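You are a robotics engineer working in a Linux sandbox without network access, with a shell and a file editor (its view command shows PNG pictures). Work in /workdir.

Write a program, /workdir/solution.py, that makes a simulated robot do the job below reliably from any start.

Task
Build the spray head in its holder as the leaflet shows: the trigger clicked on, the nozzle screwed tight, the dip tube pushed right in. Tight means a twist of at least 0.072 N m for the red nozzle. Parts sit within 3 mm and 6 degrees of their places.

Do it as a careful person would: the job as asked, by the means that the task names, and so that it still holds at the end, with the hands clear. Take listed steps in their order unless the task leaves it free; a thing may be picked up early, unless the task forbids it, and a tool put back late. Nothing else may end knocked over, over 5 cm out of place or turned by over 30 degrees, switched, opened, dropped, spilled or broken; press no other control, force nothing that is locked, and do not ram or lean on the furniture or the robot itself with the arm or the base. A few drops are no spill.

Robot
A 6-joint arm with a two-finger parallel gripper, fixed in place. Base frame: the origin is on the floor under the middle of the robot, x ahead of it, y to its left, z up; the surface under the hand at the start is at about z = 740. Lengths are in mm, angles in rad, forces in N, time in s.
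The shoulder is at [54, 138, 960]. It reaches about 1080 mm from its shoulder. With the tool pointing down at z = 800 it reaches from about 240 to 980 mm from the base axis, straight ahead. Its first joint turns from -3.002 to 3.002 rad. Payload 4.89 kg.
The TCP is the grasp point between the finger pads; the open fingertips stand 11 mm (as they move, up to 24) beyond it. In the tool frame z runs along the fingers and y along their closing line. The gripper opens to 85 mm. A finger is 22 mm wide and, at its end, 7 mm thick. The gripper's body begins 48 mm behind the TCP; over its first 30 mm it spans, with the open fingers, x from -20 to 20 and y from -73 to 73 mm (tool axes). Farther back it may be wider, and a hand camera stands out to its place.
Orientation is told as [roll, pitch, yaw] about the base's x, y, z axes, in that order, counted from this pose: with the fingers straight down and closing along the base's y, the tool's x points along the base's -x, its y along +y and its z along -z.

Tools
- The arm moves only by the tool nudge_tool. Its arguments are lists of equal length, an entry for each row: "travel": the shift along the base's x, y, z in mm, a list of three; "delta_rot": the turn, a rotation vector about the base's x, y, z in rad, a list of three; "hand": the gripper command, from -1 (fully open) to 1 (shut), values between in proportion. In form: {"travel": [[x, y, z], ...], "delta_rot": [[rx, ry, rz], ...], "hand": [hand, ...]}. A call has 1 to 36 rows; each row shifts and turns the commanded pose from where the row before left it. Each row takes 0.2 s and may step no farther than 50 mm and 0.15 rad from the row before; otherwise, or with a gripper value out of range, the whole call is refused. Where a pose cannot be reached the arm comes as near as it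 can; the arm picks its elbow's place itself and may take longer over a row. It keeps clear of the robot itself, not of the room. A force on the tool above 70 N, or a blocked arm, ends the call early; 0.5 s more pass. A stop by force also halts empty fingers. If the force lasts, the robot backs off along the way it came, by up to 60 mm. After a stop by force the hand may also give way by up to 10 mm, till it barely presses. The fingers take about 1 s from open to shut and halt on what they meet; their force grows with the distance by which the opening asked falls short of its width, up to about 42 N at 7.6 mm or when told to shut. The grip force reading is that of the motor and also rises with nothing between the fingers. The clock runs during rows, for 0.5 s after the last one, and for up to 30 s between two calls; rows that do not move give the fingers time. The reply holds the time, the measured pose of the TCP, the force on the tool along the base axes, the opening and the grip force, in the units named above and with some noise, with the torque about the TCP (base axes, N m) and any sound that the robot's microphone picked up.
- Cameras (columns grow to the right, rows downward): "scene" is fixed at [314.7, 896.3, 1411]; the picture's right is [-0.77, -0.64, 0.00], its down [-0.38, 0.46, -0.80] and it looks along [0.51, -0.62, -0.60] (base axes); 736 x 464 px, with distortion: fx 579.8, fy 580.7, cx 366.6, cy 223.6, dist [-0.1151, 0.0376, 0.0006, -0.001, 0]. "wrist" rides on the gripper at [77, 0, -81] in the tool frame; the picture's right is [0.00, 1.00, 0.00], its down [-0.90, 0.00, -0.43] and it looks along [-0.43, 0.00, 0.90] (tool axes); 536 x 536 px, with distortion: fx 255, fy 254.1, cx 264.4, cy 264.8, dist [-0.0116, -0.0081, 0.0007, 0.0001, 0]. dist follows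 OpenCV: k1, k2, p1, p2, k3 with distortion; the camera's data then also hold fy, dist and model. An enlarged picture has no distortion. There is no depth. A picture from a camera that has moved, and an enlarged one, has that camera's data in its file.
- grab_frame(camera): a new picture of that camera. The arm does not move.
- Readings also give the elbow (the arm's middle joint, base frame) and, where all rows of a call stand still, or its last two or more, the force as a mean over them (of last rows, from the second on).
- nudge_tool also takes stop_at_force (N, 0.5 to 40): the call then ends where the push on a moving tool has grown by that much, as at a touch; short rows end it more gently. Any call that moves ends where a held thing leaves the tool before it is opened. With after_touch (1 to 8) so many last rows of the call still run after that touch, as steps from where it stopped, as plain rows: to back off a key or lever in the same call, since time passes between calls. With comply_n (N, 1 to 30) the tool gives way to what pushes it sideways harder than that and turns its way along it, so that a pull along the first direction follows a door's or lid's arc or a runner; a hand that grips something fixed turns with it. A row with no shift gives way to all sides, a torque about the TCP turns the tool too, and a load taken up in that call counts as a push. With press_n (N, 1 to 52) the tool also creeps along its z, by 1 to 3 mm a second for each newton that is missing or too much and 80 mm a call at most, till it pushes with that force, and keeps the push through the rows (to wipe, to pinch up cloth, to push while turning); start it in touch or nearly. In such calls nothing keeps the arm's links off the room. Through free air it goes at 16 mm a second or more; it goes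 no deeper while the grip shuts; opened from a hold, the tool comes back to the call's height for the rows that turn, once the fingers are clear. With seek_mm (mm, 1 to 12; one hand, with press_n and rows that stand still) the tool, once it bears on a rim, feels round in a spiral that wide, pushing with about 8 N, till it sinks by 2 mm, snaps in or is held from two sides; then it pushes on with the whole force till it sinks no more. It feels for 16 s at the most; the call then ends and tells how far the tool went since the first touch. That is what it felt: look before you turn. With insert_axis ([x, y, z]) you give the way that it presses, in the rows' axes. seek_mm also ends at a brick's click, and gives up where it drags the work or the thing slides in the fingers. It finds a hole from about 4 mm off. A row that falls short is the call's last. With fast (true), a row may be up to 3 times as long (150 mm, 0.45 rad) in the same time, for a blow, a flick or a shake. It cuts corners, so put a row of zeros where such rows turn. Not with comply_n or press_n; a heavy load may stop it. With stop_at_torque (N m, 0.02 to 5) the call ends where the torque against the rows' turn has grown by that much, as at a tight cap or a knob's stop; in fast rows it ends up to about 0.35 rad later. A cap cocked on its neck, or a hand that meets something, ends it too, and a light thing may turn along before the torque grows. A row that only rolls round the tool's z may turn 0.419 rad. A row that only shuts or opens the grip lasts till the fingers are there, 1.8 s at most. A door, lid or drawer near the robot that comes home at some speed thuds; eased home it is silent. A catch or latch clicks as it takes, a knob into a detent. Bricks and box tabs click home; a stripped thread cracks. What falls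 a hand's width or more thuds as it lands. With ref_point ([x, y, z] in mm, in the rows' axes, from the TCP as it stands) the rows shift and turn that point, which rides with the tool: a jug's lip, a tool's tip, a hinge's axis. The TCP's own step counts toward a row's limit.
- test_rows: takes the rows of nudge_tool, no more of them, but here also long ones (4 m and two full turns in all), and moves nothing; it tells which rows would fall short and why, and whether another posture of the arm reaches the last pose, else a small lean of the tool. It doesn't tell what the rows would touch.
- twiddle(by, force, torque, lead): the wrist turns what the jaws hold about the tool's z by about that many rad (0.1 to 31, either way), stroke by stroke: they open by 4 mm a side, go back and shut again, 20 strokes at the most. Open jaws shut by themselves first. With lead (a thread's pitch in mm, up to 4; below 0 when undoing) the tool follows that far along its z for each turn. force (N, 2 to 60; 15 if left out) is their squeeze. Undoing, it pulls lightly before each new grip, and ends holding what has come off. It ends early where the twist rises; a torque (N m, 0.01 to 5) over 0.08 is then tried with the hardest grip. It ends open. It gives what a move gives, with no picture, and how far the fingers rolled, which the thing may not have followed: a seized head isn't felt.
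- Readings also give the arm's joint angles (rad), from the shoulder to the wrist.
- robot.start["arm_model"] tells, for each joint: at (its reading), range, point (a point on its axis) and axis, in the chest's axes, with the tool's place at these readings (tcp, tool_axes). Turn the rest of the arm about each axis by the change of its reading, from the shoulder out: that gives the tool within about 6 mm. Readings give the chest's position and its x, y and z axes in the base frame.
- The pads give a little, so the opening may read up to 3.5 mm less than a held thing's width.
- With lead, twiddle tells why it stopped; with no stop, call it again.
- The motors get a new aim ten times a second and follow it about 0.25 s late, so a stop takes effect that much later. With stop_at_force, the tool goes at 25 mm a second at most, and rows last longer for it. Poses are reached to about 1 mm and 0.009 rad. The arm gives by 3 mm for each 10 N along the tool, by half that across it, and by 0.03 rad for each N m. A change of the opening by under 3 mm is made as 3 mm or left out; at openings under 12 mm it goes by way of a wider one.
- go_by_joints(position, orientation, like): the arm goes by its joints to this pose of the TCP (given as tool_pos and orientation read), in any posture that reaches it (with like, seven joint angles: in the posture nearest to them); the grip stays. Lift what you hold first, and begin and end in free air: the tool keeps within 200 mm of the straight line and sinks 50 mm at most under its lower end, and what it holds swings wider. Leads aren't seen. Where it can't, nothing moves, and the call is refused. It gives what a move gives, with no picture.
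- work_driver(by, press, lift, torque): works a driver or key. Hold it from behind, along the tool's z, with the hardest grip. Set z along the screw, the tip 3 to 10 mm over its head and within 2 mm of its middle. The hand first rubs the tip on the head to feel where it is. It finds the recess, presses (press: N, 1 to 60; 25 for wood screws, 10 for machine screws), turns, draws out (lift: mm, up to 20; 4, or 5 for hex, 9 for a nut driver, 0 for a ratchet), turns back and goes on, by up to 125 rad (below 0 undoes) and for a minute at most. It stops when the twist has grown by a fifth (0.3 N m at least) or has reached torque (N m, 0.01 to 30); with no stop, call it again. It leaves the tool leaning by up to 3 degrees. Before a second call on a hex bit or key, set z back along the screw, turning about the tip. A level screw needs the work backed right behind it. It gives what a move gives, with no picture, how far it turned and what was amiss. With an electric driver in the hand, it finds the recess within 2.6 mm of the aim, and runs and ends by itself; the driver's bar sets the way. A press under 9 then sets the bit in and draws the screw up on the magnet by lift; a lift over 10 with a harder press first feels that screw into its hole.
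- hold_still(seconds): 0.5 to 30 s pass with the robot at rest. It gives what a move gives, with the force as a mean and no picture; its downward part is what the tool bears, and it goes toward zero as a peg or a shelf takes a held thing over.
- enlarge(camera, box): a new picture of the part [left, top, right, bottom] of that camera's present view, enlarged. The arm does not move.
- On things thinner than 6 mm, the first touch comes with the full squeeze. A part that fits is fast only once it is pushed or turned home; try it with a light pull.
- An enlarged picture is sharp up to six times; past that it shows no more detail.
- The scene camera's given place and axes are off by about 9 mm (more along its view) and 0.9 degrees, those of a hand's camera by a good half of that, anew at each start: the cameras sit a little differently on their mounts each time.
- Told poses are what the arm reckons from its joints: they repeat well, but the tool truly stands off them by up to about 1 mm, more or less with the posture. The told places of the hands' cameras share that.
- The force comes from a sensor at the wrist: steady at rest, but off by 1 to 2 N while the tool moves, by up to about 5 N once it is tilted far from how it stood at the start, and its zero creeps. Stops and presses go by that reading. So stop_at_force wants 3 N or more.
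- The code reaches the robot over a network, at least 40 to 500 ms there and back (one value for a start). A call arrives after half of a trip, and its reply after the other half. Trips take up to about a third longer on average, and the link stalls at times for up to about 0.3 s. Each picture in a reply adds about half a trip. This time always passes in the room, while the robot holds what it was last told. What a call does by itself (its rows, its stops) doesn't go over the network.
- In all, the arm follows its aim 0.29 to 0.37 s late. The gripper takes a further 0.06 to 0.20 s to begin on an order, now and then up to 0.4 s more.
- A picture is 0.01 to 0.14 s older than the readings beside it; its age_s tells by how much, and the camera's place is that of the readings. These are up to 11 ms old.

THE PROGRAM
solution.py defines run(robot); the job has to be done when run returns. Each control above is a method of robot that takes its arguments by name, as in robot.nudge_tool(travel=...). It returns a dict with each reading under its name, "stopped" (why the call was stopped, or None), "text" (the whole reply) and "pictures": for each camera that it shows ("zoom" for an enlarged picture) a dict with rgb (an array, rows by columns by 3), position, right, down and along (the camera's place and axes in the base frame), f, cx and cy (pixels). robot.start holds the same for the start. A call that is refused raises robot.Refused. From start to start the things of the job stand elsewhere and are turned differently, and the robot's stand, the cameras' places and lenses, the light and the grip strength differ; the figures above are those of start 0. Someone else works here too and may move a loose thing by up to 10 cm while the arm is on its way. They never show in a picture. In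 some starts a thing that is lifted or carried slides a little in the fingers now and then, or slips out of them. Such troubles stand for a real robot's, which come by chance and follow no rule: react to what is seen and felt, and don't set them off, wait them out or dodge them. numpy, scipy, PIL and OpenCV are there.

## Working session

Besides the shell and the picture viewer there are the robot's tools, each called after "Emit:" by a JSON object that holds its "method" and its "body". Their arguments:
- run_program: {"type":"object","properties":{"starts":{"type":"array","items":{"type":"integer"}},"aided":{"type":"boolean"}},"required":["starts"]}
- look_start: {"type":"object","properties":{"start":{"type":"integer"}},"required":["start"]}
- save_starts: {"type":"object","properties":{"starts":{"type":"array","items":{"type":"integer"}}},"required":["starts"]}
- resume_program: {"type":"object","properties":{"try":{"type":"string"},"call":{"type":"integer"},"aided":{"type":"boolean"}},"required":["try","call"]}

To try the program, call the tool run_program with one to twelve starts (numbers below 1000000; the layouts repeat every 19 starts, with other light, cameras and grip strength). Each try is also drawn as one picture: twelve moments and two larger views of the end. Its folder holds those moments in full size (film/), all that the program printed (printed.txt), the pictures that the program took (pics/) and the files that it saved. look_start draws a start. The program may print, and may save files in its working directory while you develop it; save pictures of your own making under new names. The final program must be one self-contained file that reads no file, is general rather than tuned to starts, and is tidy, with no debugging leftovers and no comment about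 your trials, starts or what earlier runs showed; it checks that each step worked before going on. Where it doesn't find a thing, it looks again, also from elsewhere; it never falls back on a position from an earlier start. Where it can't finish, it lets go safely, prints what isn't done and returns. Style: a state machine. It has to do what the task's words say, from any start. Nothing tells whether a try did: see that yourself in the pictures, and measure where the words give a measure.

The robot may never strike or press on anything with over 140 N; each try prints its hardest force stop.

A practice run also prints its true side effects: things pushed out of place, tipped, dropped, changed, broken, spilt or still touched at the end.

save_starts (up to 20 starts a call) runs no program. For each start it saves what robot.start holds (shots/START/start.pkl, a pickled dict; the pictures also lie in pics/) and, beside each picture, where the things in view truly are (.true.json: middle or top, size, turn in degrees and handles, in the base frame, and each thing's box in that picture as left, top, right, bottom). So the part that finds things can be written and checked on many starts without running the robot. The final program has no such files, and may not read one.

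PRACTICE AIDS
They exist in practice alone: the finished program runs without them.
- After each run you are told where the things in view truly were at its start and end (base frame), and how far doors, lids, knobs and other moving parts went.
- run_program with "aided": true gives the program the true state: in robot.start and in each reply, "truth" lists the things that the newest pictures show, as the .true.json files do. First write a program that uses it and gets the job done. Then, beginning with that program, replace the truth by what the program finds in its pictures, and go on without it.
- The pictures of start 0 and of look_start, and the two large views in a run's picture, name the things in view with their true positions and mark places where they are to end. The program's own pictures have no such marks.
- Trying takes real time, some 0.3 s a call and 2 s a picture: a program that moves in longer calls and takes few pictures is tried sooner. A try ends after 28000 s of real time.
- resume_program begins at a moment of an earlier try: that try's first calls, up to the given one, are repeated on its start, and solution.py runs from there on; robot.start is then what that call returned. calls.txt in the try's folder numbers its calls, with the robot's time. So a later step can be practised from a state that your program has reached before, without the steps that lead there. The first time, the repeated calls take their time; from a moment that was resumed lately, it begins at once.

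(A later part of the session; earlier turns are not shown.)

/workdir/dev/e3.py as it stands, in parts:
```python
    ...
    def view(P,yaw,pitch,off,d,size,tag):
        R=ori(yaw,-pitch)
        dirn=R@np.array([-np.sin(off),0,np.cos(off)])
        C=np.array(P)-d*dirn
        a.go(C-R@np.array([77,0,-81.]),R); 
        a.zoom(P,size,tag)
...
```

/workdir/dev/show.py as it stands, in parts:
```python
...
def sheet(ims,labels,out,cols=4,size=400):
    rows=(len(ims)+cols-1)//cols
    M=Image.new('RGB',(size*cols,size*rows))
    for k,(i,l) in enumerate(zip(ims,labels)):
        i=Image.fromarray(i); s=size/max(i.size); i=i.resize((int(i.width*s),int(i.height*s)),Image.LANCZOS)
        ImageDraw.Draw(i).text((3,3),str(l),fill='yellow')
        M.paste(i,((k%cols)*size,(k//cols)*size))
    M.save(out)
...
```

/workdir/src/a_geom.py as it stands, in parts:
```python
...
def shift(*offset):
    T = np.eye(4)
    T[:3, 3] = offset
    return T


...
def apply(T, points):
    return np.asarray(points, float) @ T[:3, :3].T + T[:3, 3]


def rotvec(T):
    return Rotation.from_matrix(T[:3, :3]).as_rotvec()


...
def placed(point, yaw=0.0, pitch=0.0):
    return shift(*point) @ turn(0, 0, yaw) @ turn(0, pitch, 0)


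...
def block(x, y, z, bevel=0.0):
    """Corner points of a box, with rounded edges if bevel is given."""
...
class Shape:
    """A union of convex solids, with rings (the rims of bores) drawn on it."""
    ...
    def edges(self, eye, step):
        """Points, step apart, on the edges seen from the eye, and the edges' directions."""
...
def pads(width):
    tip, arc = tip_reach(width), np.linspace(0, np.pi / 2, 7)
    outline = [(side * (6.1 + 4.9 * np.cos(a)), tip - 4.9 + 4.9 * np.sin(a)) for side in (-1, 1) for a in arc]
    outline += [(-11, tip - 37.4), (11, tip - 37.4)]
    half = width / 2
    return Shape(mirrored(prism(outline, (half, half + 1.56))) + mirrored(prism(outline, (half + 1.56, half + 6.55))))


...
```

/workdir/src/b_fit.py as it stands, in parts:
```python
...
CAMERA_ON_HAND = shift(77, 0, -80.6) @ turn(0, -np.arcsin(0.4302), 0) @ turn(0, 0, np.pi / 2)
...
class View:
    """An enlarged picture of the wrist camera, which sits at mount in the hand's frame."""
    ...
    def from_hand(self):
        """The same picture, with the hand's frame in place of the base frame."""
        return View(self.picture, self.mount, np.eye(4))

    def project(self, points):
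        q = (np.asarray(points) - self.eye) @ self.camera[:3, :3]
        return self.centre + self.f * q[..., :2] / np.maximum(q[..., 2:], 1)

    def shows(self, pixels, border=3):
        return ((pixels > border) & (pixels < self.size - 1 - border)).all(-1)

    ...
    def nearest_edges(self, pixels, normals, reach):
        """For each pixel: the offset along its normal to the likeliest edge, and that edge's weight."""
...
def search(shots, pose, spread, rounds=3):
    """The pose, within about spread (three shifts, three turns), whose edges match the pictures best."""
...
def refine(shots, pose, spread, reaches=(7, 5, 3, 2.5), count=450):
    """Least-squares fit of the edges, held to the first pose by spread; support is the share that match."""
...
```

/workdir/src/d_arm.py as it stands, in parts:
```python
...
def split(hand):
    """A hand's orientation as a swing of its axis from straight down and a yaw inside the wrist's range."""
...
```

```bash
cd /workdir && cat > dev/ld.py <<'E'
import pickle,glob,sys,os,numpy as np,cv2
sys.path.insert(0,'/workdir/dev')
def lib(*parts):
    ns={}
    src=''.join(open(f).read() for f in sorted(glob.glob('/workdir/src/*.py')) if not parts or os.path.basename(f)[0] in parts)
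    open('/tmp/lib_all.py','w').write(src)
    exec(compile(src,'/tmp/lib_all.py','exec'),ns); return ns
def log(s,run='*'):
    f=sorted(glob.glob(f'/workdir/runs/{run}_start{s}/log.pkl'))
    return pickle.load(open(f[-1],'rb'))
def survey(s): return log(s,'00[67]')
def tagged(L,tag):
    out=[]
    for i,(n,k,r) in enumerate(L):
        if n=='note' and k['tag']==tag and i+1<len(L) and L[i+1][0]=='enlarge': out.append((k,L[i+1][2]))
    return out
E
cat dev/show.py | head -30; python3 - <<'E'
import sys;sys.path.insert(0,'/workdir/dev')
from ld import *
from show import sheet
L=survey(19)
ims=[r['pictures']['zoom']['rgb'] for k,r in tagged(L,'tile')+tagged(L,'finger')+tagged(L,'scene')]
sheet(ims,[str(i) for i in range(len(ims))],'/workdir/pics/s.png',3,536)
print(tagged(L,'tile')[0][1].get('truth'))
E
```

```text
import pickle,sys,numpy as np
from PIL import Image, ImageDraw
def sheet(ims,labels,out,cols=4,size=400):
    rows=(len(ims)+cols-1)//cols
    M=Image.new('RGB',(size*cols,size*rows))
    for k,(i,l) in enumerate(zip(ims,labels)):
        i=Image.fromarray(i); s=size/max(i.size); i=i.resize((int(i.width*s),int(i.height*s)),Image.LANCZOS)
        ImageDraw.Draw(i).text((3,3),str(l),fill='yellow')
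        M.paste(i,((k%cols)*size,(k//cols)*size))
    M.save(out)
if __name__=='__main__':
    L=pickle.load(open(sys.argv[1],'rb'))
    idx=[i for i,l in enumerate(L) if any(s in l['tag'] for s in sys.argv[2].split(','))]
    sheet([L[i]['pic']['rgb'] for i in idx],['%d %s'%(i,L[i]['tag']) for i in idx],sys.argv[3],int(sys.argv[4]),int(sys.argv[5]))
[{'name': 'spray head holder', 'centre': [768.0, 337.0, 772.0], 'size': [210.0, 80.0, 46.0], 'yaw': 44.0, 'tilt': 0, 'foot_top_z': [749.0, 794.0]}, {'name': 'pump body', 'centre': [829.0, 519.0, 785.0], 'size': [78.0, 33.0, 72.0], 'yaw': -112.0, 'tilt': 0, 'foot_top_z': [749.0, 821.0]}, {'name': 'steel spring', 'centre': [850.0, 79.0, 756.0], 'size': [12.0, 12.0, 14.0], 'yaw': 36.0, 'tilt': 0, 'foot_top_z': [749.0, 763.0]}, {'name': 'blue piston', 'centre': [605.0, 269.0, 761.0], 'size': [15.0, 15.0, 24.0], 'yaw': -31.0, 'tilt': 0, 'foot_top_z': [749.0, 772.0]}, {'name': 'orange swirl pin', 'centre': [779.0, 202.0, 759.0], 'size': [8.0, 8.0, 20.0], 'yaw': 38.0, 'tilt': 0, 'foot_top_z': [749.0, 769.0]}, {'name': 'white dip tube', 'centre': [679.0, 194.0, 757.0], 'size': [152.0, 13.0, 13.0], 'yaw': -170.0, 'tilt': 2, 'foot_top_z': [749.0, 766.0]}, {'name': 'green trigger', 'centre': [705.0, 527.0, 757.0], 'size': [79.0, 23.0, 30.0], 'yaw': 171.0, 'tilt': 21, 'foot_top_z': [729.0, 785.0]}, {'name': 'red nozzle', 'centre': [810.0, 110.0, 760.0], 'size': [21.0, 21.0, 22.0], 'yaw': -90.0, 'tilt': 0, 'foot_top_z': [749.0, 771.0]}, {'name': 'blue work board', 'centre': [720.0, 370.0, 755.0], 'size': [620.0, 270.0, 30.0], 'yaw': -90.0, 'tilt': 0, 'foot_top_z': [740.0, 769.0]}]
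```

View /workdir/pics/s.png

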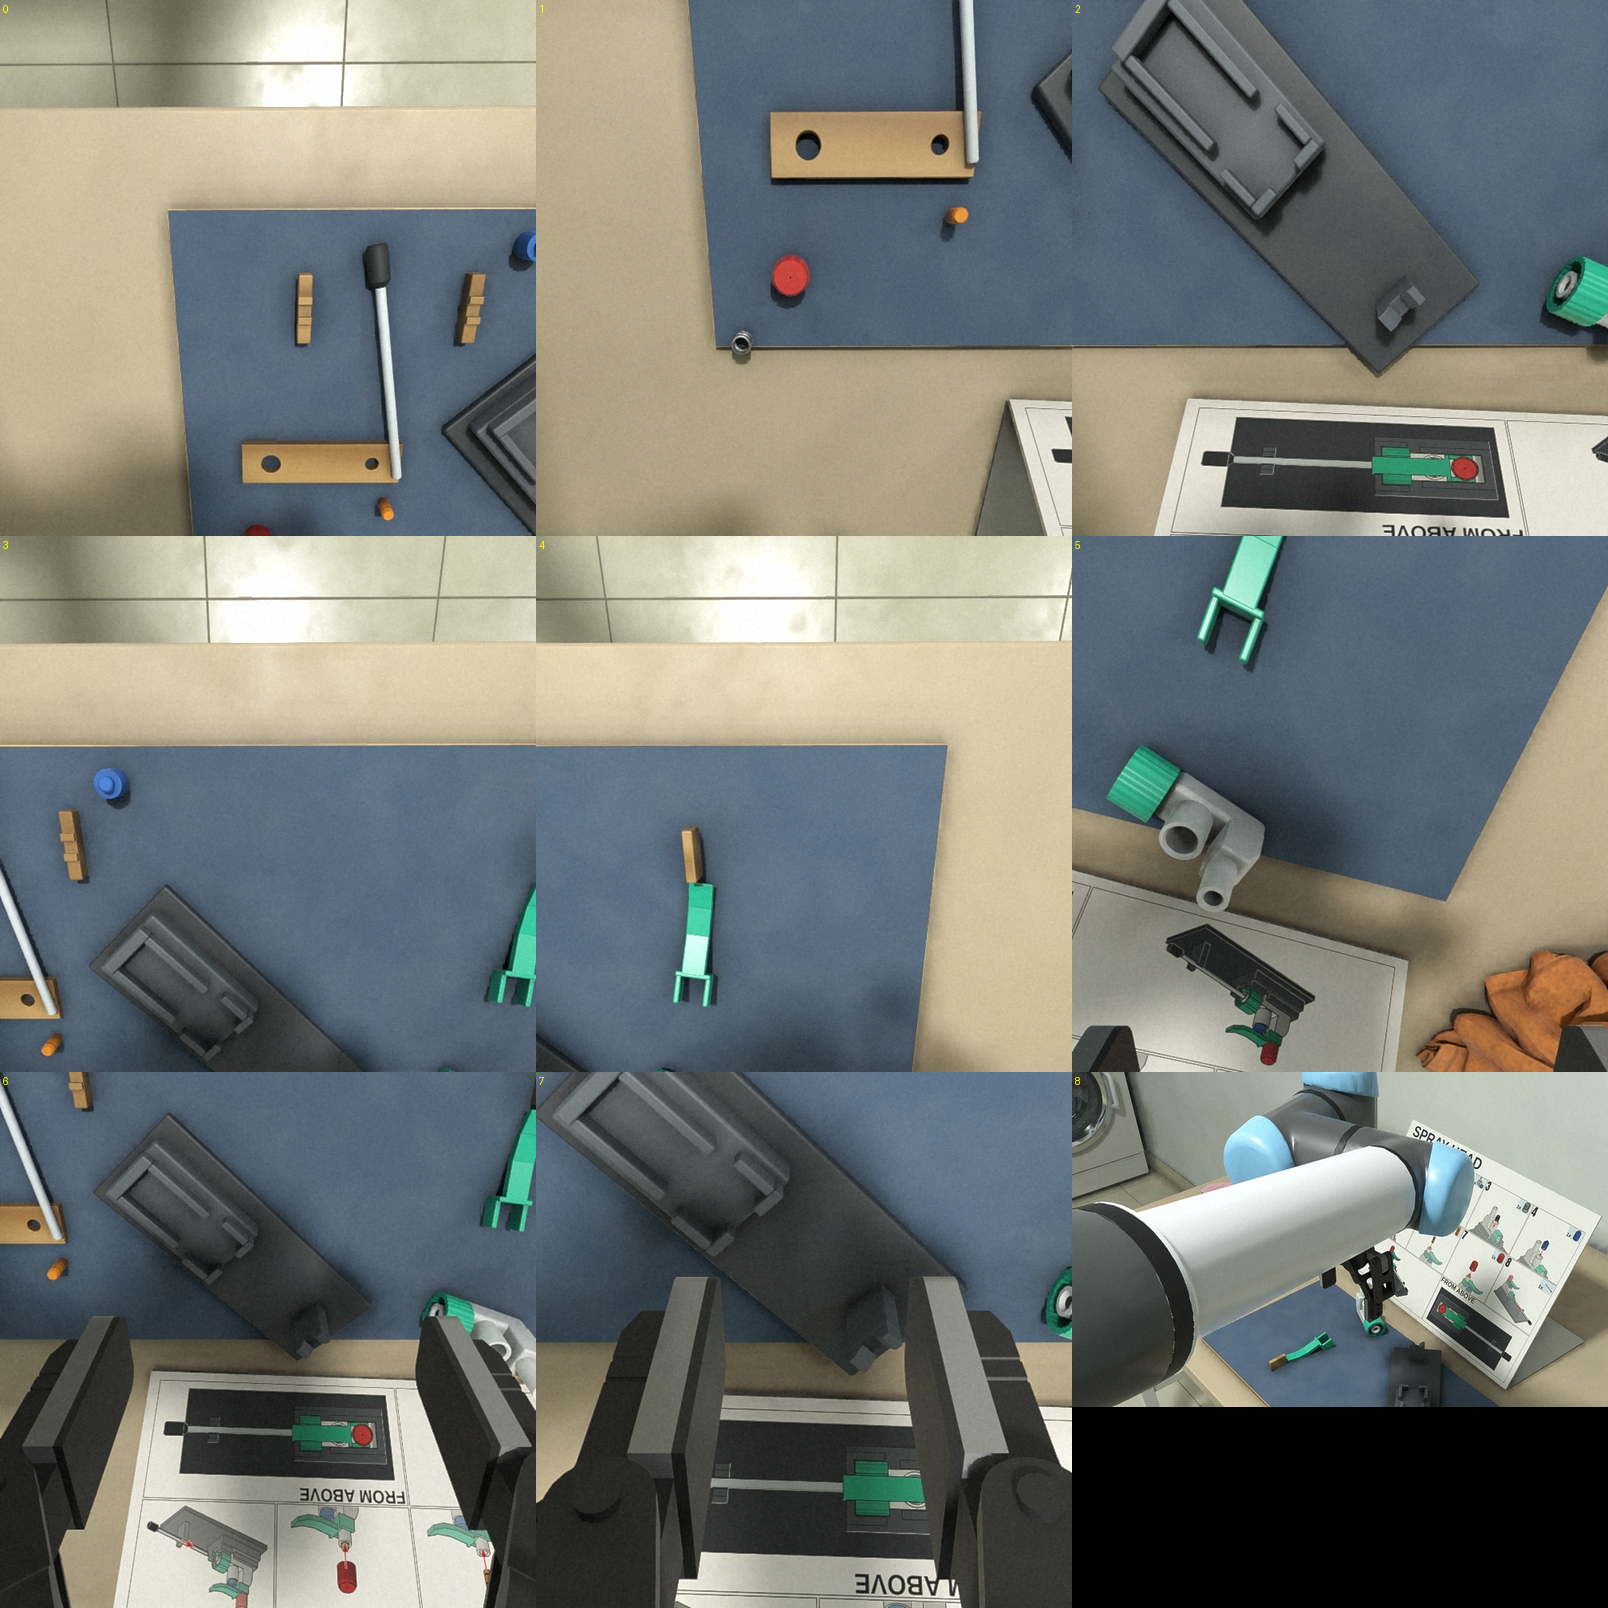

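```bash
cd /workdir && cat > dev/ov.py <<'E'
import cv2,numpy as np
def overlay(view,items,count=600,col=(255,255,0),up=1):
    im=np.ascontiguousarray(view.rgb).copy()
    if up!=1: im=cv2.resize(im,None,fx=up,fy=up,interpolation=cv2.INTER_CUBIC)
    for shape,pose in items:
        _,px,_=view.edges(shape,pose,count)
        for u,v in (px+0.5)*up-0.5:
            im[int(round(v)),int(round(u))]=col
    return im
E
cat > dev/t_cal.py <<'E'
import sys,time;sys.path.insert(0,'/workdir/dev')
from ld import *
from ov import overlay
from show import sheet
globals().update(lib('a','b','d'))
np.set_printoptions(precision=4,suppress=True,linewidth=150)
ims=[];M={}
for s in range(19,38):
    L=survey(s);t=time.time()
    shots=[(View(r['pictures']['zoom'],CAMERA_ON_HAND).from_hand(),pads(k['w'])) for k,r in tagged(L,'finger')]
    p=search(shots,np.eye(4),(12,10,14,0,0,0),4)
    fit=refine(shots,p,np.array((10,10,10,.03,.03,.03)),(9,7,5,3,2.5,2.5))
    m=inv(fit.pose)@CAMERA_ON_HAND; d=inv(CAMERA_ON_HAND)@m;M[s]=m
    print(s,[round(k['w'],1) for k,r in tagged(L,'finger')],round(fit.support,2),d[:3,3].round(2),rotvec(d),round(time.time()-t,1))
    ims.append(overlay(shots[1][0],[(shots[1][1],fit.pose)])[180:])
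pickle.dump(M,open('/workdir/dev/mounts.pkl','wb'))
sheet(ims[:9],list(range(19,28)),'/workdir/pics/s.png',3,536)
E
python3 dev/t_cal.py
```

```text
19 [70.4, 30.4] 0.94 [-0.91 -4.29  2.5 ] [ 0.0004 -0.0048  0.0013] 0.6
20 [70.5, 30.4] 0.93 [-7.62 -4.97  3.18] [0.0006 0.0129 0.0029] 0.7
21 [70.3, 30.3] 0.92 [1.98 4.5  7.72] [-0.0111 -0.0006 -0.0003] 0.6
22 [70.4, 30.4] 0.93 [-2.85 -0.35 -7.5 ] [-0.0048  0.0028  0.0001] 0.7
23 [70.4, 30.4] 0.91 [1.02 1.08 1.09] [-0.0043 -0.007  -0.0093] 0.7
24 [70.4, 30.4] 0.93 [-3.36 -3.71  3.19] [-0.0048  0.0009 -0.0008] 0.7
25 [70.6, 30.4] 0.92 [ 0.54  3.26 -0.43] [-0.0027  0.0059 -0.0125] 0.6
26 [70.3, 30.4] 0.92 [ 2.67 -2.39 -2.34] [-0.0068 -0.0014  0.0055] 0.7
27 [70.6, 30.2] 0.9 [-1.6  0.9 -3.4] [-0.0051 -0.0042 -0.0085] 0.5
28 [70.3, 30.5] 0.93 [-1.21  0.69  2.35] [ 0.0003 -0.0006 -0.0009] 0.6
29 [70.6, 30.4] 0.94 [9.03 4.97 1.05] [ 0.0052  0.0032 -0.0027] 0.6
30 [70.4, 30.4] 0.94 [-0.13  3.94  3.15] [ 0.0008  0.0023 -0.0007] 0.6
31 [70.3, 30.4] 0.91 [-2.49  0.55 -7.2 ] [-0.0001 -0.003  -0.0008] 0.7
32 [70.4, 30.4] 0.9 [ 1.87  2.54 -8.84] [-0.0011  0.0034 -0.0011] 0.6
33 [70.5, 30.3] 0.93 [-2.03 -1.41 -5.73] [-0.0027  0.0085 -0.0028] 0.7
34 [70.5, 30.4] 0.88 [ 0.24  6.8  -3.28] [-0.0009 -0.0019 -0.008 ] 0.7
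35 [70.4, 30.4] 0.92 [ 2.31 -2.13 -7.01] [ 0.004   0.0083 -0.0048] 0.7
36 [70.6, 30.2] 0.92 [ 2.2  -4.13  6.24] [-0.0006  0.0026  0.0061] 0.7
37 [70.5, 30.4] 0.9 [ 0.45  3.04 -3.52] [ 0.0007 -0.005  -0.0003] 0.7
```

```bash
cd /workdir && cat > dev/t_mos.py <<'E'
import sys,time;sys.path.insert(0,'/workdir/dev')
from ld import *
from show import sheet
globals().update(lib('a','b','d'))
M=pickle.load(open('/workdir/dev/mounts.pkl','rb'))
def truth(L):
    T={}
    for n,k,r in L:
        for t in (r or {}).get('truth',[]) or []: T.setdefault(t['name'].split()[-1],t)
    return T
def tiles(s):
    L=survey(s); return [View(r['pictures']['zoom'],M[s]) for k,r in tagged(L,'tile')],truth(L)
if __name__=='__main__':
  ims=[]
  for s in range(19,38):
    V,T=tiles(s);c=T['board']['centre']
    X,Y=np.mgrid[c[0]+280:c[0]-260:-1.,c[1]+430:c[1]-430:-1.]
    P=np.stack([X,Y,0*X+752],-1);out=np.zeros((*X.shape,3),np.uint8);best=np.full(X.shape,1e9)
    for v in V:
        uv=v.project(P).astype(np.float32);ok=v.shows(uv);d=np.hypot(*(uv-268).transpose(2,0,1))
        im=cv2.remap(v.rgb,uv,None,cv2.INTER_LINEAR);m=ok&(d<best);out[m]=im[m];best[m]=d[m]
    ims.append(out)
  for n,part in enumerate((ims[:9],ims[9:])):
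    part=[cv2.resize(i,None,fx=.7,fy=.7,interpolation=cv2.INTER_AREA) for i in part]
    while len(part)%3: part.append(0*part[0])
    cv2.imwrite(f'/workdir/pics/m{n}.png',np.vstack([np.hstack(part[i:i+3]) for i in range(0,len(part),3)])[...,::-1])
E
python3 dev/t_mos.py
```

```text
(no output)
```

View /workdir/pics/m0.png

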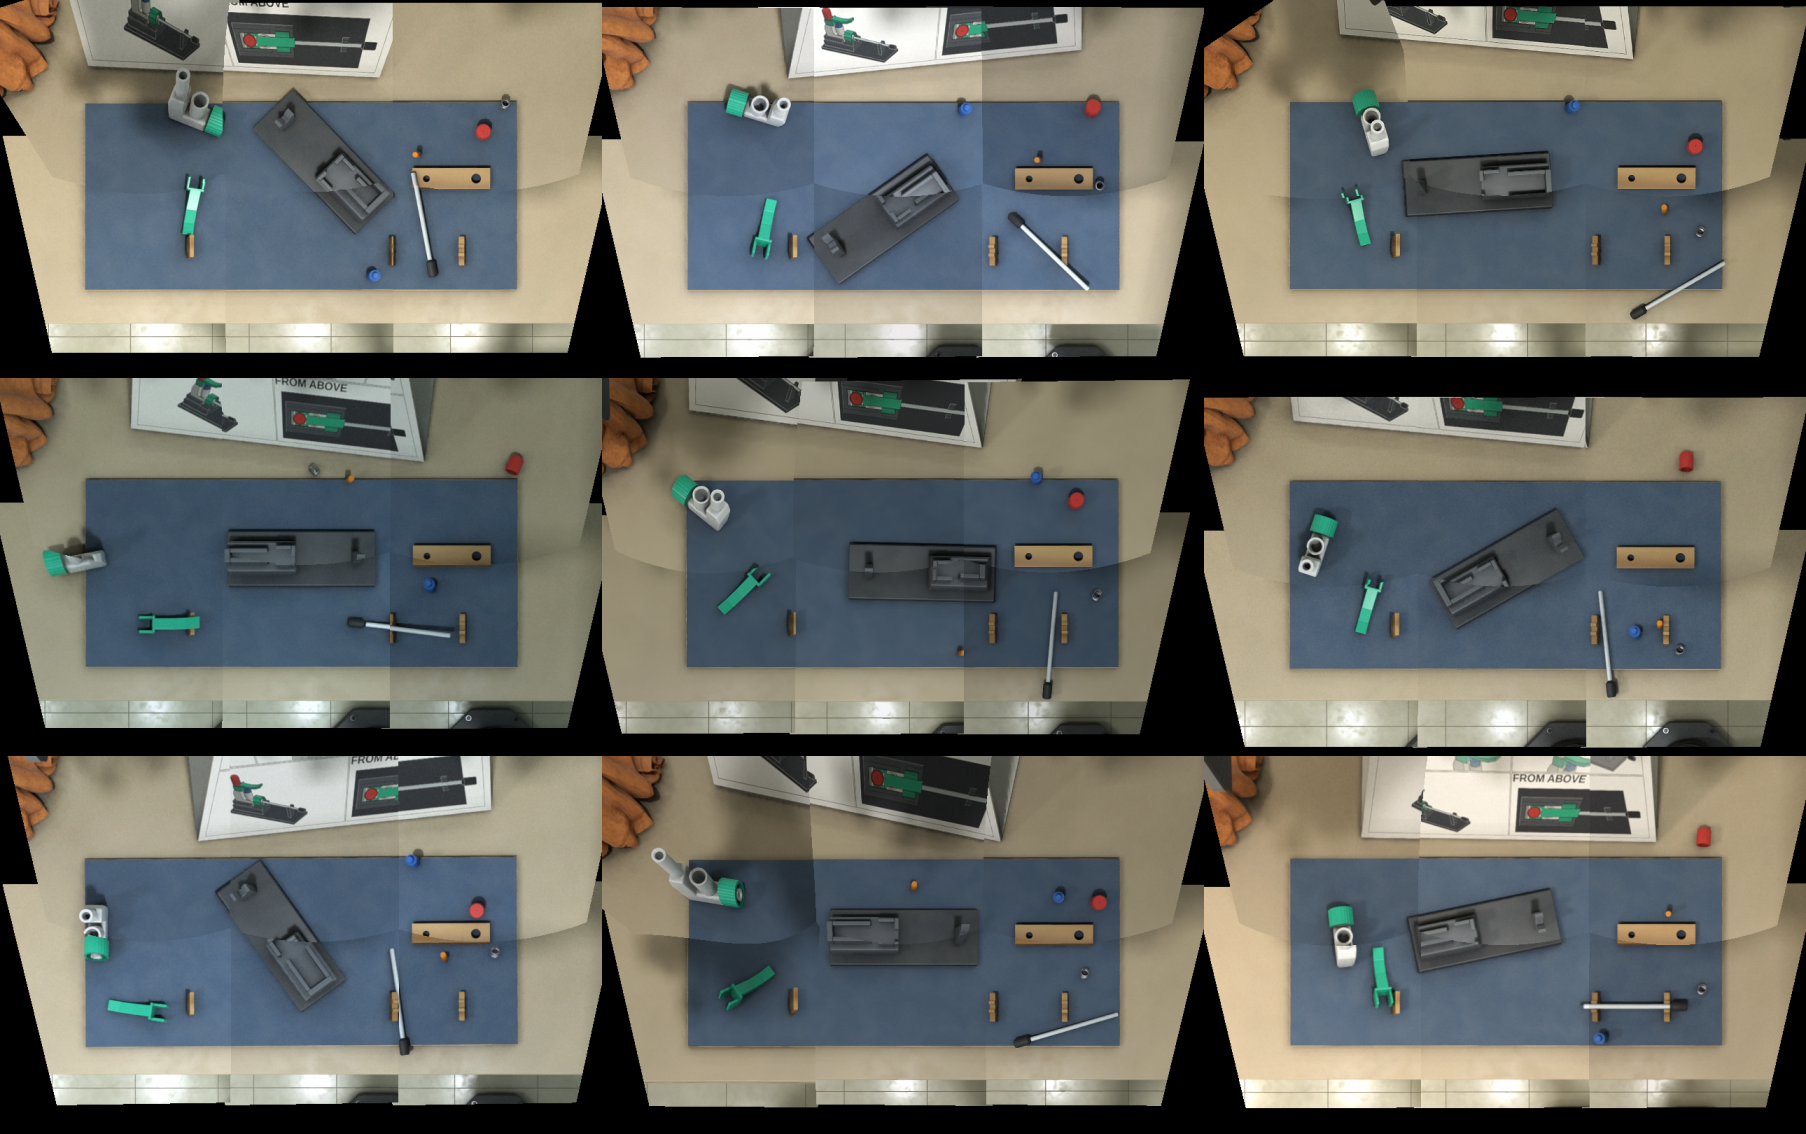

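View /workdir/pics/m1.png

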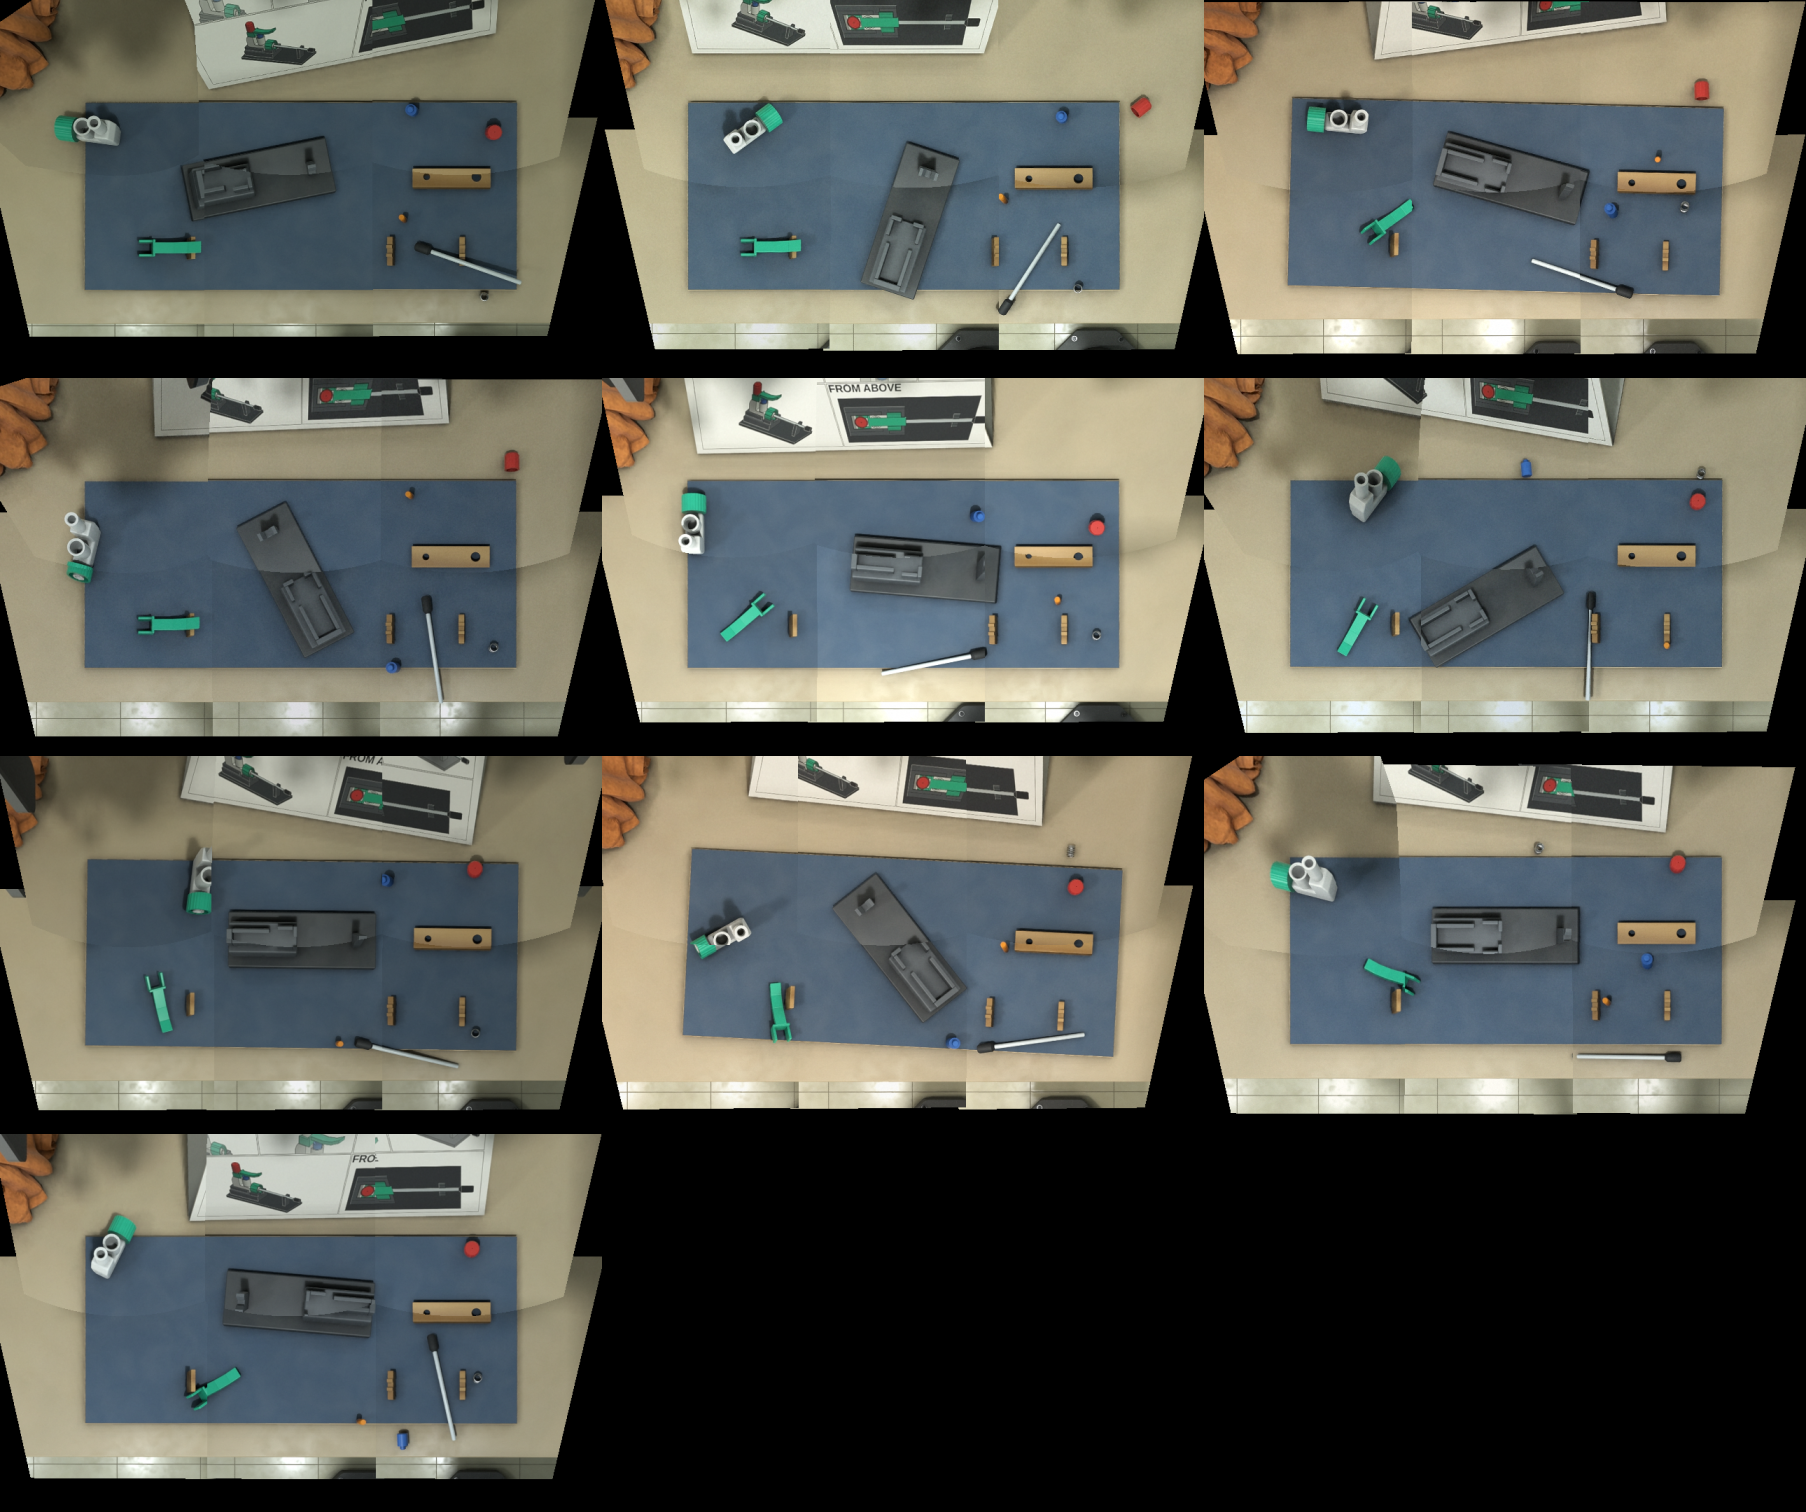

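```bash
cd /workdir && cat > dev/t_rest.py <<'E'
import sys,time;sys.path.insert(0,'/workdir/dev')
from t_mos import *
from ov import overlay
from scipy.optimize import minimize
np.set_printoptions(precision=2,suppress=True,linewidth=150)
board=Shape([block((-135,135),(-310,310),(0,8.7))])
data=[]
for s in range(19,38):
    V,T=tiles(s);c=T['board']['centre']
    p=placed((c[0],c[1],740),np.radians(T['board']['yaw']+90))
    f=refine([(v,board) for v in V],p,np.array((3,3,3,.001,.001,.02)),(7,5,3,2.5),900)
    print(s,c,f.pose[:3,3],rotvec(f.pose)*100,round(f.support,2))
    data.append((V,f.pose))
def cost(q,mk):
    sh=Shape(mk(q));tot=0
    for V,p in data[::2]:
        for v in V:
            pts,px,n=v.edges(sh,p,120)
            if len(pts)<20: continue
            o,w=v.nearest_edges(px,n,3);tot+=(w*np.exp(-o**2/3)).sum()/len(o)
    return -tot
bx=lambda q:[block(q[0:2],q[2:4],(8.7,q[4]))]
for name,q0 in dict(strip=(10,41,-270,-159,16),tube1=(-98,-56,-134,-126,24),tube2=(-98,-56,-234,-226,24),trig=(-87,-56,153,161,26)).items():
    r=minimize(cost,q0,args=(bx,),method='Nelder-Mead',options=dict(initial_simplex=np.r_[[q0],np.array(q0)+2*np.eye(5)],maxfev=150,xatol=.1))
    print(name,r.x,r.fun)
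E
timeout 550 python3 dev/t_rest.py
```

```text
19 [720.0, 370.0, 755.0] [721.69 370.82 737.24] [0.01 0.   0.02] 0.98
20 [620.0, 270.0, 755.0] [621.37 269.61 735.99] [ 0.    0.   -0.03] 0.97
21 [720.0, 320.0, 755.0] [722.72 319.05 739.81] [-0.   -0.   -0.03] 0.93
22 [570.0, 320.0, 755.0] [572.59 319.7  735.77] [-0.    0.   -0.02] 0.97
23 [620.0, 370.0, 755.0] [622.15 370.39 736.99] [ 0.    0.   -0.19] 0.98
24 [565.0, 317.0, 755.0] [565.85 316.58 737.58] [ 0.   -0.01 -0.12] 0.92
25 [613.0, 321.0, 755.0] [614.53 321.75 736.2 ] [0.   0.   0.64] 0.93
26 [770.0, 420.0, 755.0] [770.54 419.72 738.21] [ 0.    0.   -0.17] 0.89
27 [670.0, 320.0, 755.0] [671.82 318.78 735.61] [ 0.01  0.   -0.04] 0.97
28 [670.0, 320.0, 755.0] [670.6  320.45 738.07] [ 0.   -0.   -0.03] 0.96
29 [570.0, 320.0, 755.0] [571.18 319.52 736.24] [-0.    0.    0.03] 0.98
30 [612.0, 272.0, 755.0] [612.3  271.04 736.48] [ 0.    0.01 -2.46] 1.0
31 [720.0, 320.0, 755.0] [721.59 321.33 736.64] [0.01 0.   0.06] 0.96
32 [570.0, 370.0, 755.0] [570.88 369.99 736.42] [ 0.    0.   -0.01] 0.94
33 [720.0, 370.0, 755.0] [722.2  369.06 737.68] [-0.    0.   -0.27] 0.97
34 [618.0, 354.0, 755.0] [616.5 353.  736.6] [-0.01 -0.   -1.1 ] 0.9
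35 [623.0, 256.0, 755.0] [623.67 256.31 734.42] [ 0.    0.   -5.16] 0.99
36 [720.0, 370.0, 755.0] [722.7  369.51 739.  ] [ 0.   -0.   -0.12] 0.85
37 [620.0, 320.0, 755.0] [621.6  319.74 735.44] [ 0.    0.   -0.07] 0.98
strip [  11.54   41.94 -270.42 -159.28   15.3 ] -19.547639422454345
tube1 [ -96.95  -58.8  -133.6  -125.71   25.14] -11.630633394658085
tube2 [ -92.79  -60.31 -233.88 -225.99   21.14] -8.145667854229602
trig [-89.81 -56.98 155.1  161.31  26.45] -10.378763657375305
```

```bash
cd /workdir && sed -i 's/block((-135,135),(-310,310),(0,8.7))/block((-134,134),(-309,309),(8.6,8.7))/' dev/t_rest.py && timeout 550 python3 dev/t_rest.py
```

```text
19 [720.0, 370.0, 755.0] [720.91 370.56 740.96] [-0.01 -0.    0.09] 0.98
20 [620.0, 270.0, 755.0] [620.37 269.65 740.47] [-0.   -0.   -0.02] 0.99
21 [720.0, 320.0, 755.0] [721.47 318.92 742.24] [-0.    0.   -0.04] 0.97
22 [570.0, 320.0, 755.0] [571.98 319.6  740.96] [-0.   -0.   -0.02] 0.97
23 [620.0, 370.0, 755.0] [621.37 370.84 741.26] [-0.   -0.    0.01] 0.99
24 [565.0, 317.0, 755.0] [564.41 316.99 739.55] [ 0.   -0.   -0.11] 0.99
25 [613.0, 321.0, 755.0] [613.93 321.45 741.21] [-0.   -0.    0.65] 0.94
26 [770.0, 420.0, 755.0] [770.42 419.22 740.34] [0.   0.   0.02] 0.98
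27 [670.0, 320.0, 755.0] [671.11 318.81 740.36] [ 0.   -0.01 -0.  ] 1.0
28 [670.0, 320.0, 755.0] [670.39 320.39 741.17] [ 0.   -0.    0.18] 0.95
29 [570.0, 320.0, 755.0] [570.71 319.39 740.64] [-0.01 -0.    0.02] 0.98
30 [612.0, 272.0, 755.0] [611.61 271.25 741.44] [-0.   -0.   -2.39] 0.99
31 [720.0, 320.0, 755.0] [720.65 321.29 740.76] [-0.  -0.   0.1] 0.95
32 [570.0, 370.0, 755.0] [570.27 369.99 740.81] [-0.   -0.    0.03] 0.91
33 [720.0, 370.0, 755.0] [721.76 368.8  740.98] [-0.01 -0.   -0.05] 0.99
34 [618.0, 354.0, 755.0] [615.47 353.16 738.92] [-0.   -0.   -1.22] 0.95
35 [623.0, 256.0, 755.0] [623.1  256.71 739.5 ] [ 0.   -0.   -5.05] 0.98
36 [720.0, 370.0, 755.0] [722.75 369.23 741.29] [ 0.   -0.   -0.04] 0.98
37 [620.0, 320.0, 755.0] [621.08 319.97 740.25] [-0.   -0.   -0.05] 0.98
strip [   9.8    39.63 -269.72 -157.06   16.19] -20.933177925902804
tube1 [ -99.99  -60.63 -133.92 -126.01   20.36] -16.42672615614642
tube2 [ -92.28  -60.51 -233.88 -226.12   20.84] -8.462894968498645
trig [-89.66 -60.06 157.18 162.94  29.35] -14.209624942397507
```

```bash
cd /workdir && cat > dev/t_col.py <<'E'
import sys,time;sys.path.insert(0,'/workdir/dev')
from t_mos import *
import matplotlib;matplotlib.use('Agg');import matplotlib.pyplot as plt
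np.set_printoptions(precision=2,suppress=True,linewidth=150)
S={};rng=np.random.default_rng(0)
def samp(V,P):
    out=[]
    for v in V:
        px=v.project(P);ok=v.shows(px)&(norm(px-268,axis=1)<250)
        im=cv2.GaussianBlur(v.rgb.astype(np.float32),(0,0),1)
        u,w=np.round(px[ok]).astype(int).T;out.append(im[w,u])
    return np.concatenate(out)
for s in range(19,38):
    V,T=tiles(s);c=np.array(T['board']['centre']);B=placed((c[0],c[1],740),np.radians(T['board']['yaw']+90))
    def box(p,h,n=150): return apply(p,rng.uniform(-1,1,(n,3))*h)
    def P(n): t=T[n];return placed(t['centre'],np.radians(t['yaw']))
    d=dict(board=samp(V,box(B@shift(0,0,8.7),(130,300,0),600)),table=samp(V,np.r_[box(B@shift(0,-360,0),(130,20,0)),box(B@shift(-165,0,0),(10,300,0)),box(B@shift(0,370,0),(100,20,0))]),
      wood=samp(V,np.r_[box(B@shift(25,-212,16),(12,20,0)),box(B@shift(-80,-230,18),(15,2,0)),box(B@shift(-75,160,22),(10,1,4))]),
      holder=samp(V,box(P('holder')@shift(0,0,-15),(100,35,0))),body=samp(V,box(P('body')@shift(-15,0,-24),(20,9,5))),collar=samp(V,box(P('body')@shift(28,0,-19),(8,10,5))),
      spring=samp(V,box(P('spring'),(4,4,4))),piston=samp(V,box(P('piston'),(4,4,4))),pin=samp(V,box(P('pin'),(1.5,1.5,6))),nozzle=samp(V,box(P('nozzle'),(6,6,6))),
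      tube=samp(V,box(P('tube'),(15,1.2,0))))
    ref=np.median(np.log(d['board']+4),0);print(s,np.exp(ref)-4,np.median(d['table'],0),np.median(d['holder'],0),np.median(d['body'],0))
    for k,x in d.items(): S.setdefault(k,[]).append(np.log(x+4)-ref)
fig,ax=plt.subplots(2,2,figsize=(18,15));ax=ax.ravel()
for k,x in S.items():
    x=np.concatenate(x);x=x[rng.choice(len(x),min(len(x),2500),replace=False)]
    a=x[:,0]-x[:,2];b=x[:,1]-(x[:,0]+x[:,2])/2;l=x[:,1]
    ax[0].plot(a,b,'.',ms=2,label=k);ax[1].plot(a,l,'.',ms=2,label=k);ax[2].plot(a,b,'.',ms=2,label=k)
    print(k,np.percentile(a,[5,50,95]),np.percentile(b,[5,50,95]),np.percentile(l,[5,50,95]))
ax[2].set_xlim(-.4,1.5);ax[2].set_ylim(-.2,.25)
ax[0].legend(markerscale=8);plt.tight_layout();plt.savefig('/workdir/pics/s.png',dpi=85)
E
python3 dev/t_col.py
```

```text
Traceback (most recent call last):
  File "/workdir/dev/t_col.py", line 3, in <module>
    import matplotlib;matplotlib.use('Agg');import matplotlib.pyplot as plt
    ^^^^^^^^^^^^^^^^^
ModuleNotFoundError: No module named 'matplotlib'
```

```bash
cd /workdir && python3 - <<'E'
s=open('dev/t_col.py').read()
s=s.replace("import matplotlib;matplotlib.use('Agg');import matplotlib.pyplot as plt\n","")
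s=s[:s.index("fig,ax=")]+'''
im=np.full((900,1700,3),255,np.uint8)
cols=dict(board=(60,90,140),table=(210,190,120),wood=(140,80,10),holder=(0,0,0),body=(150,150,150),collar=(0,200,100),spring=(255,0,255),piston=(0,0,255),pin=(255,140,0),nozzle=(255,0,0),tube=(0,220,255))
for i,(k,x) in enumerate(S.items()):
    x=np.concatenate(x);x=x[rng.choice(len(x),min(len(x),2500),replace=False)]
    a=x[:,0]-x[:,2];b=x[:,1]-(x[:,0]+x[:,2])/2;l=x[:,1]
    for aa,bb,ll in zip(a,b,l):
        cv2.circle(im,(int(400+aa*350),int(300-bb*350)),1,cols[k],-1)
        cv2.circle(im,(int(400+aa*350),int(760-ll*70)),1,cols[k],-1)
    cv2.putText(im,k,(1550,30+25*i),0,.7,cols[k],2)
    print(k,np.percentile(a,[5,25,50,75,95]),np.percentile(b,[5,25,50,75,95]),np.percentile(l,[5,50,95]))
for a in np.arange(-1,3.1,.5): cv2.putText(im,str(a),(int(400+a*350),600),0,.5,(0,0,0),1)
for a in np.arange(-.75,1,.25): cv2.putText(im,str(a),(0,int(300-a*350)),0,.5,(0,0,0),1)
cv2.imwrite('/workdir/pics/s.png',im[...,::-1])
'''
open('dev/t_col.py','w').write(s)
E
python3 dev/t_col.py
```

```text
19 [ 84.78 102.53 117.81] [210.69 194.7  160.12] [75.82 79.44 79.87] [121.79 127.5  125.08]
20 [ 84.83 103.39 126.12] [208.7  196.1  169.33] [76.59 81.77 86.45] [171.4  177.16 182.94]
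21 [73.69 87.79 99.07] [182.31 167.33 133.87] [64.44 66.79 66.59] [196.06 197.7  188.91]
22 [58.91 77.47 92.37] [144.25 144.6  124.49] [59.62 67.77 71.68] [126.55 139.6  142.64]
23 [60.52 74.57 87.74] [150.41 141.31 117.48] [57.77 62.53 64.7 ] [154.25 158.94 155.34]
24 [69.14 84.2  99.05] [174.83 164.34 137.02] [63.68 67.46 68.9 ] [140.73 145.15 140.94]
25 [ 76.5   95.9  118.12] [184.67 178.19 156.01] [72.59 79.22 85.31] [123.47 135.61 138.5 ]
26 [63.12 76.09 88.71] [164.18 152.56 125.69] [60.38 63.73 65.2 ] [107.12 111.24 108.25]
27 [ 82.47  95.44 108.43] [194.43 174.25 144.32] [76.48 78.67 78.36] [212.08 210.77 201.87]
28 [57.13 73.72 84.06] [148.4  144.45 115.01] [54.81 60.47 59.96] [117.34 127.14 119.68]
29 [ 82.   103.92 119.06] [191.13 183.98 149.66] [76.69 83.7  83.18] [129.65 139.25 133.73]
30 [ 80.61  97.07 111.15] [194.56 178.63 143.63] [75.13 77.91 77.07] [166.78 166.36 157.97]
31 [64.79 81.57 96.47] [160.11 152.95 128.  ] [63.4  69.05 71.36] [109.65 118.2  117.49]
32 [ 89.64 109.43 127.33] [207.15 194.81 161.27] [88.86 94.97 95.76] [165.47 172.05 166.08]
33 [ 75.1   94.94 111.54] [184.31 176.21 147.74] [70.94 76.85 78.38] [111.35 121.77 120.95]
34 [60.65 75.52 86.88] [151.11 143.3  117.97] [56.89 61.71 62.76] [111.29 116.85 110.02]
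35 [ 84.96 100.72 114.61] [205.51 185.99 150.78] [79.79 80.92 80.99] [157.94 160.74 154.  ]
36 [ 79.64  97.08 113.25] [194.84 182.64 151.27] [75.63 80.83 82.56] [185.46 192.67 189.43]
37 [ 69.73  87.48 103.56] [174.72 166.67 139.14] [59.99 65.39 67.56] [179.18 189.54 188.18]
board [-0.05 -0.03 -0.01  0.02  0.34] [-0.02 -0.01 -0.    0.    0.05] [-0.48  0.    0.24]
table [0.54 0.56 0.59 0.6  0.62] [0.02 0.03 0.04 0.04 0.05] [0.45 0.61 0.74]
wood [0.71 0.86 0.92 0.97 1.04] [0.04 0.06 0.08 0.09 0.12] [-0.32  0.31  0.54]
holder [0.23 0.25 0.27 0.29 0.31] [-0.02 -0.01 -0.    0.01  0.02] [-0.81 -0.2   0.17]
body [0.28 0.31 0.33 0.34 0.37] [-0.01  0.    0.01  0.01  0.04] [-0.76  0.49  0.87]
collar [-0.72 -0.66 -0.56 -0.42  0.17] [0.19 0.57 0.66 0.72 0.76] [-0.04  0.57  0.72]
spring [-0.02  0.1   0.26  0.35  0.55] [-0.02 -0.01  0.    0.01  0.04] [-1.69 -0.39  0.41]
piston [-0.89 -0.77 -0.7  -0.65 -0.45] [-0.05 -0.02 -0.01  0.    0.02] [-0.39  0.02  0.25]
pin [1.06 1.55 1.69 1.82 1.91] [0.02 0.16 0.21 0.26 0.29] [-0.42  0.19  0.48]
nozzle [1.32 1.45 1.5  1.53 1.57] [-0.54 -0.51 -0.49 -0.48 -0.44] [-0.73 -0.41 -0.18]
tube [0.26 0.28 0.29 0.3  0.37] [-0.01 -0.    0.    0.01  0.01] [0.35 0.79 0.94]
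```

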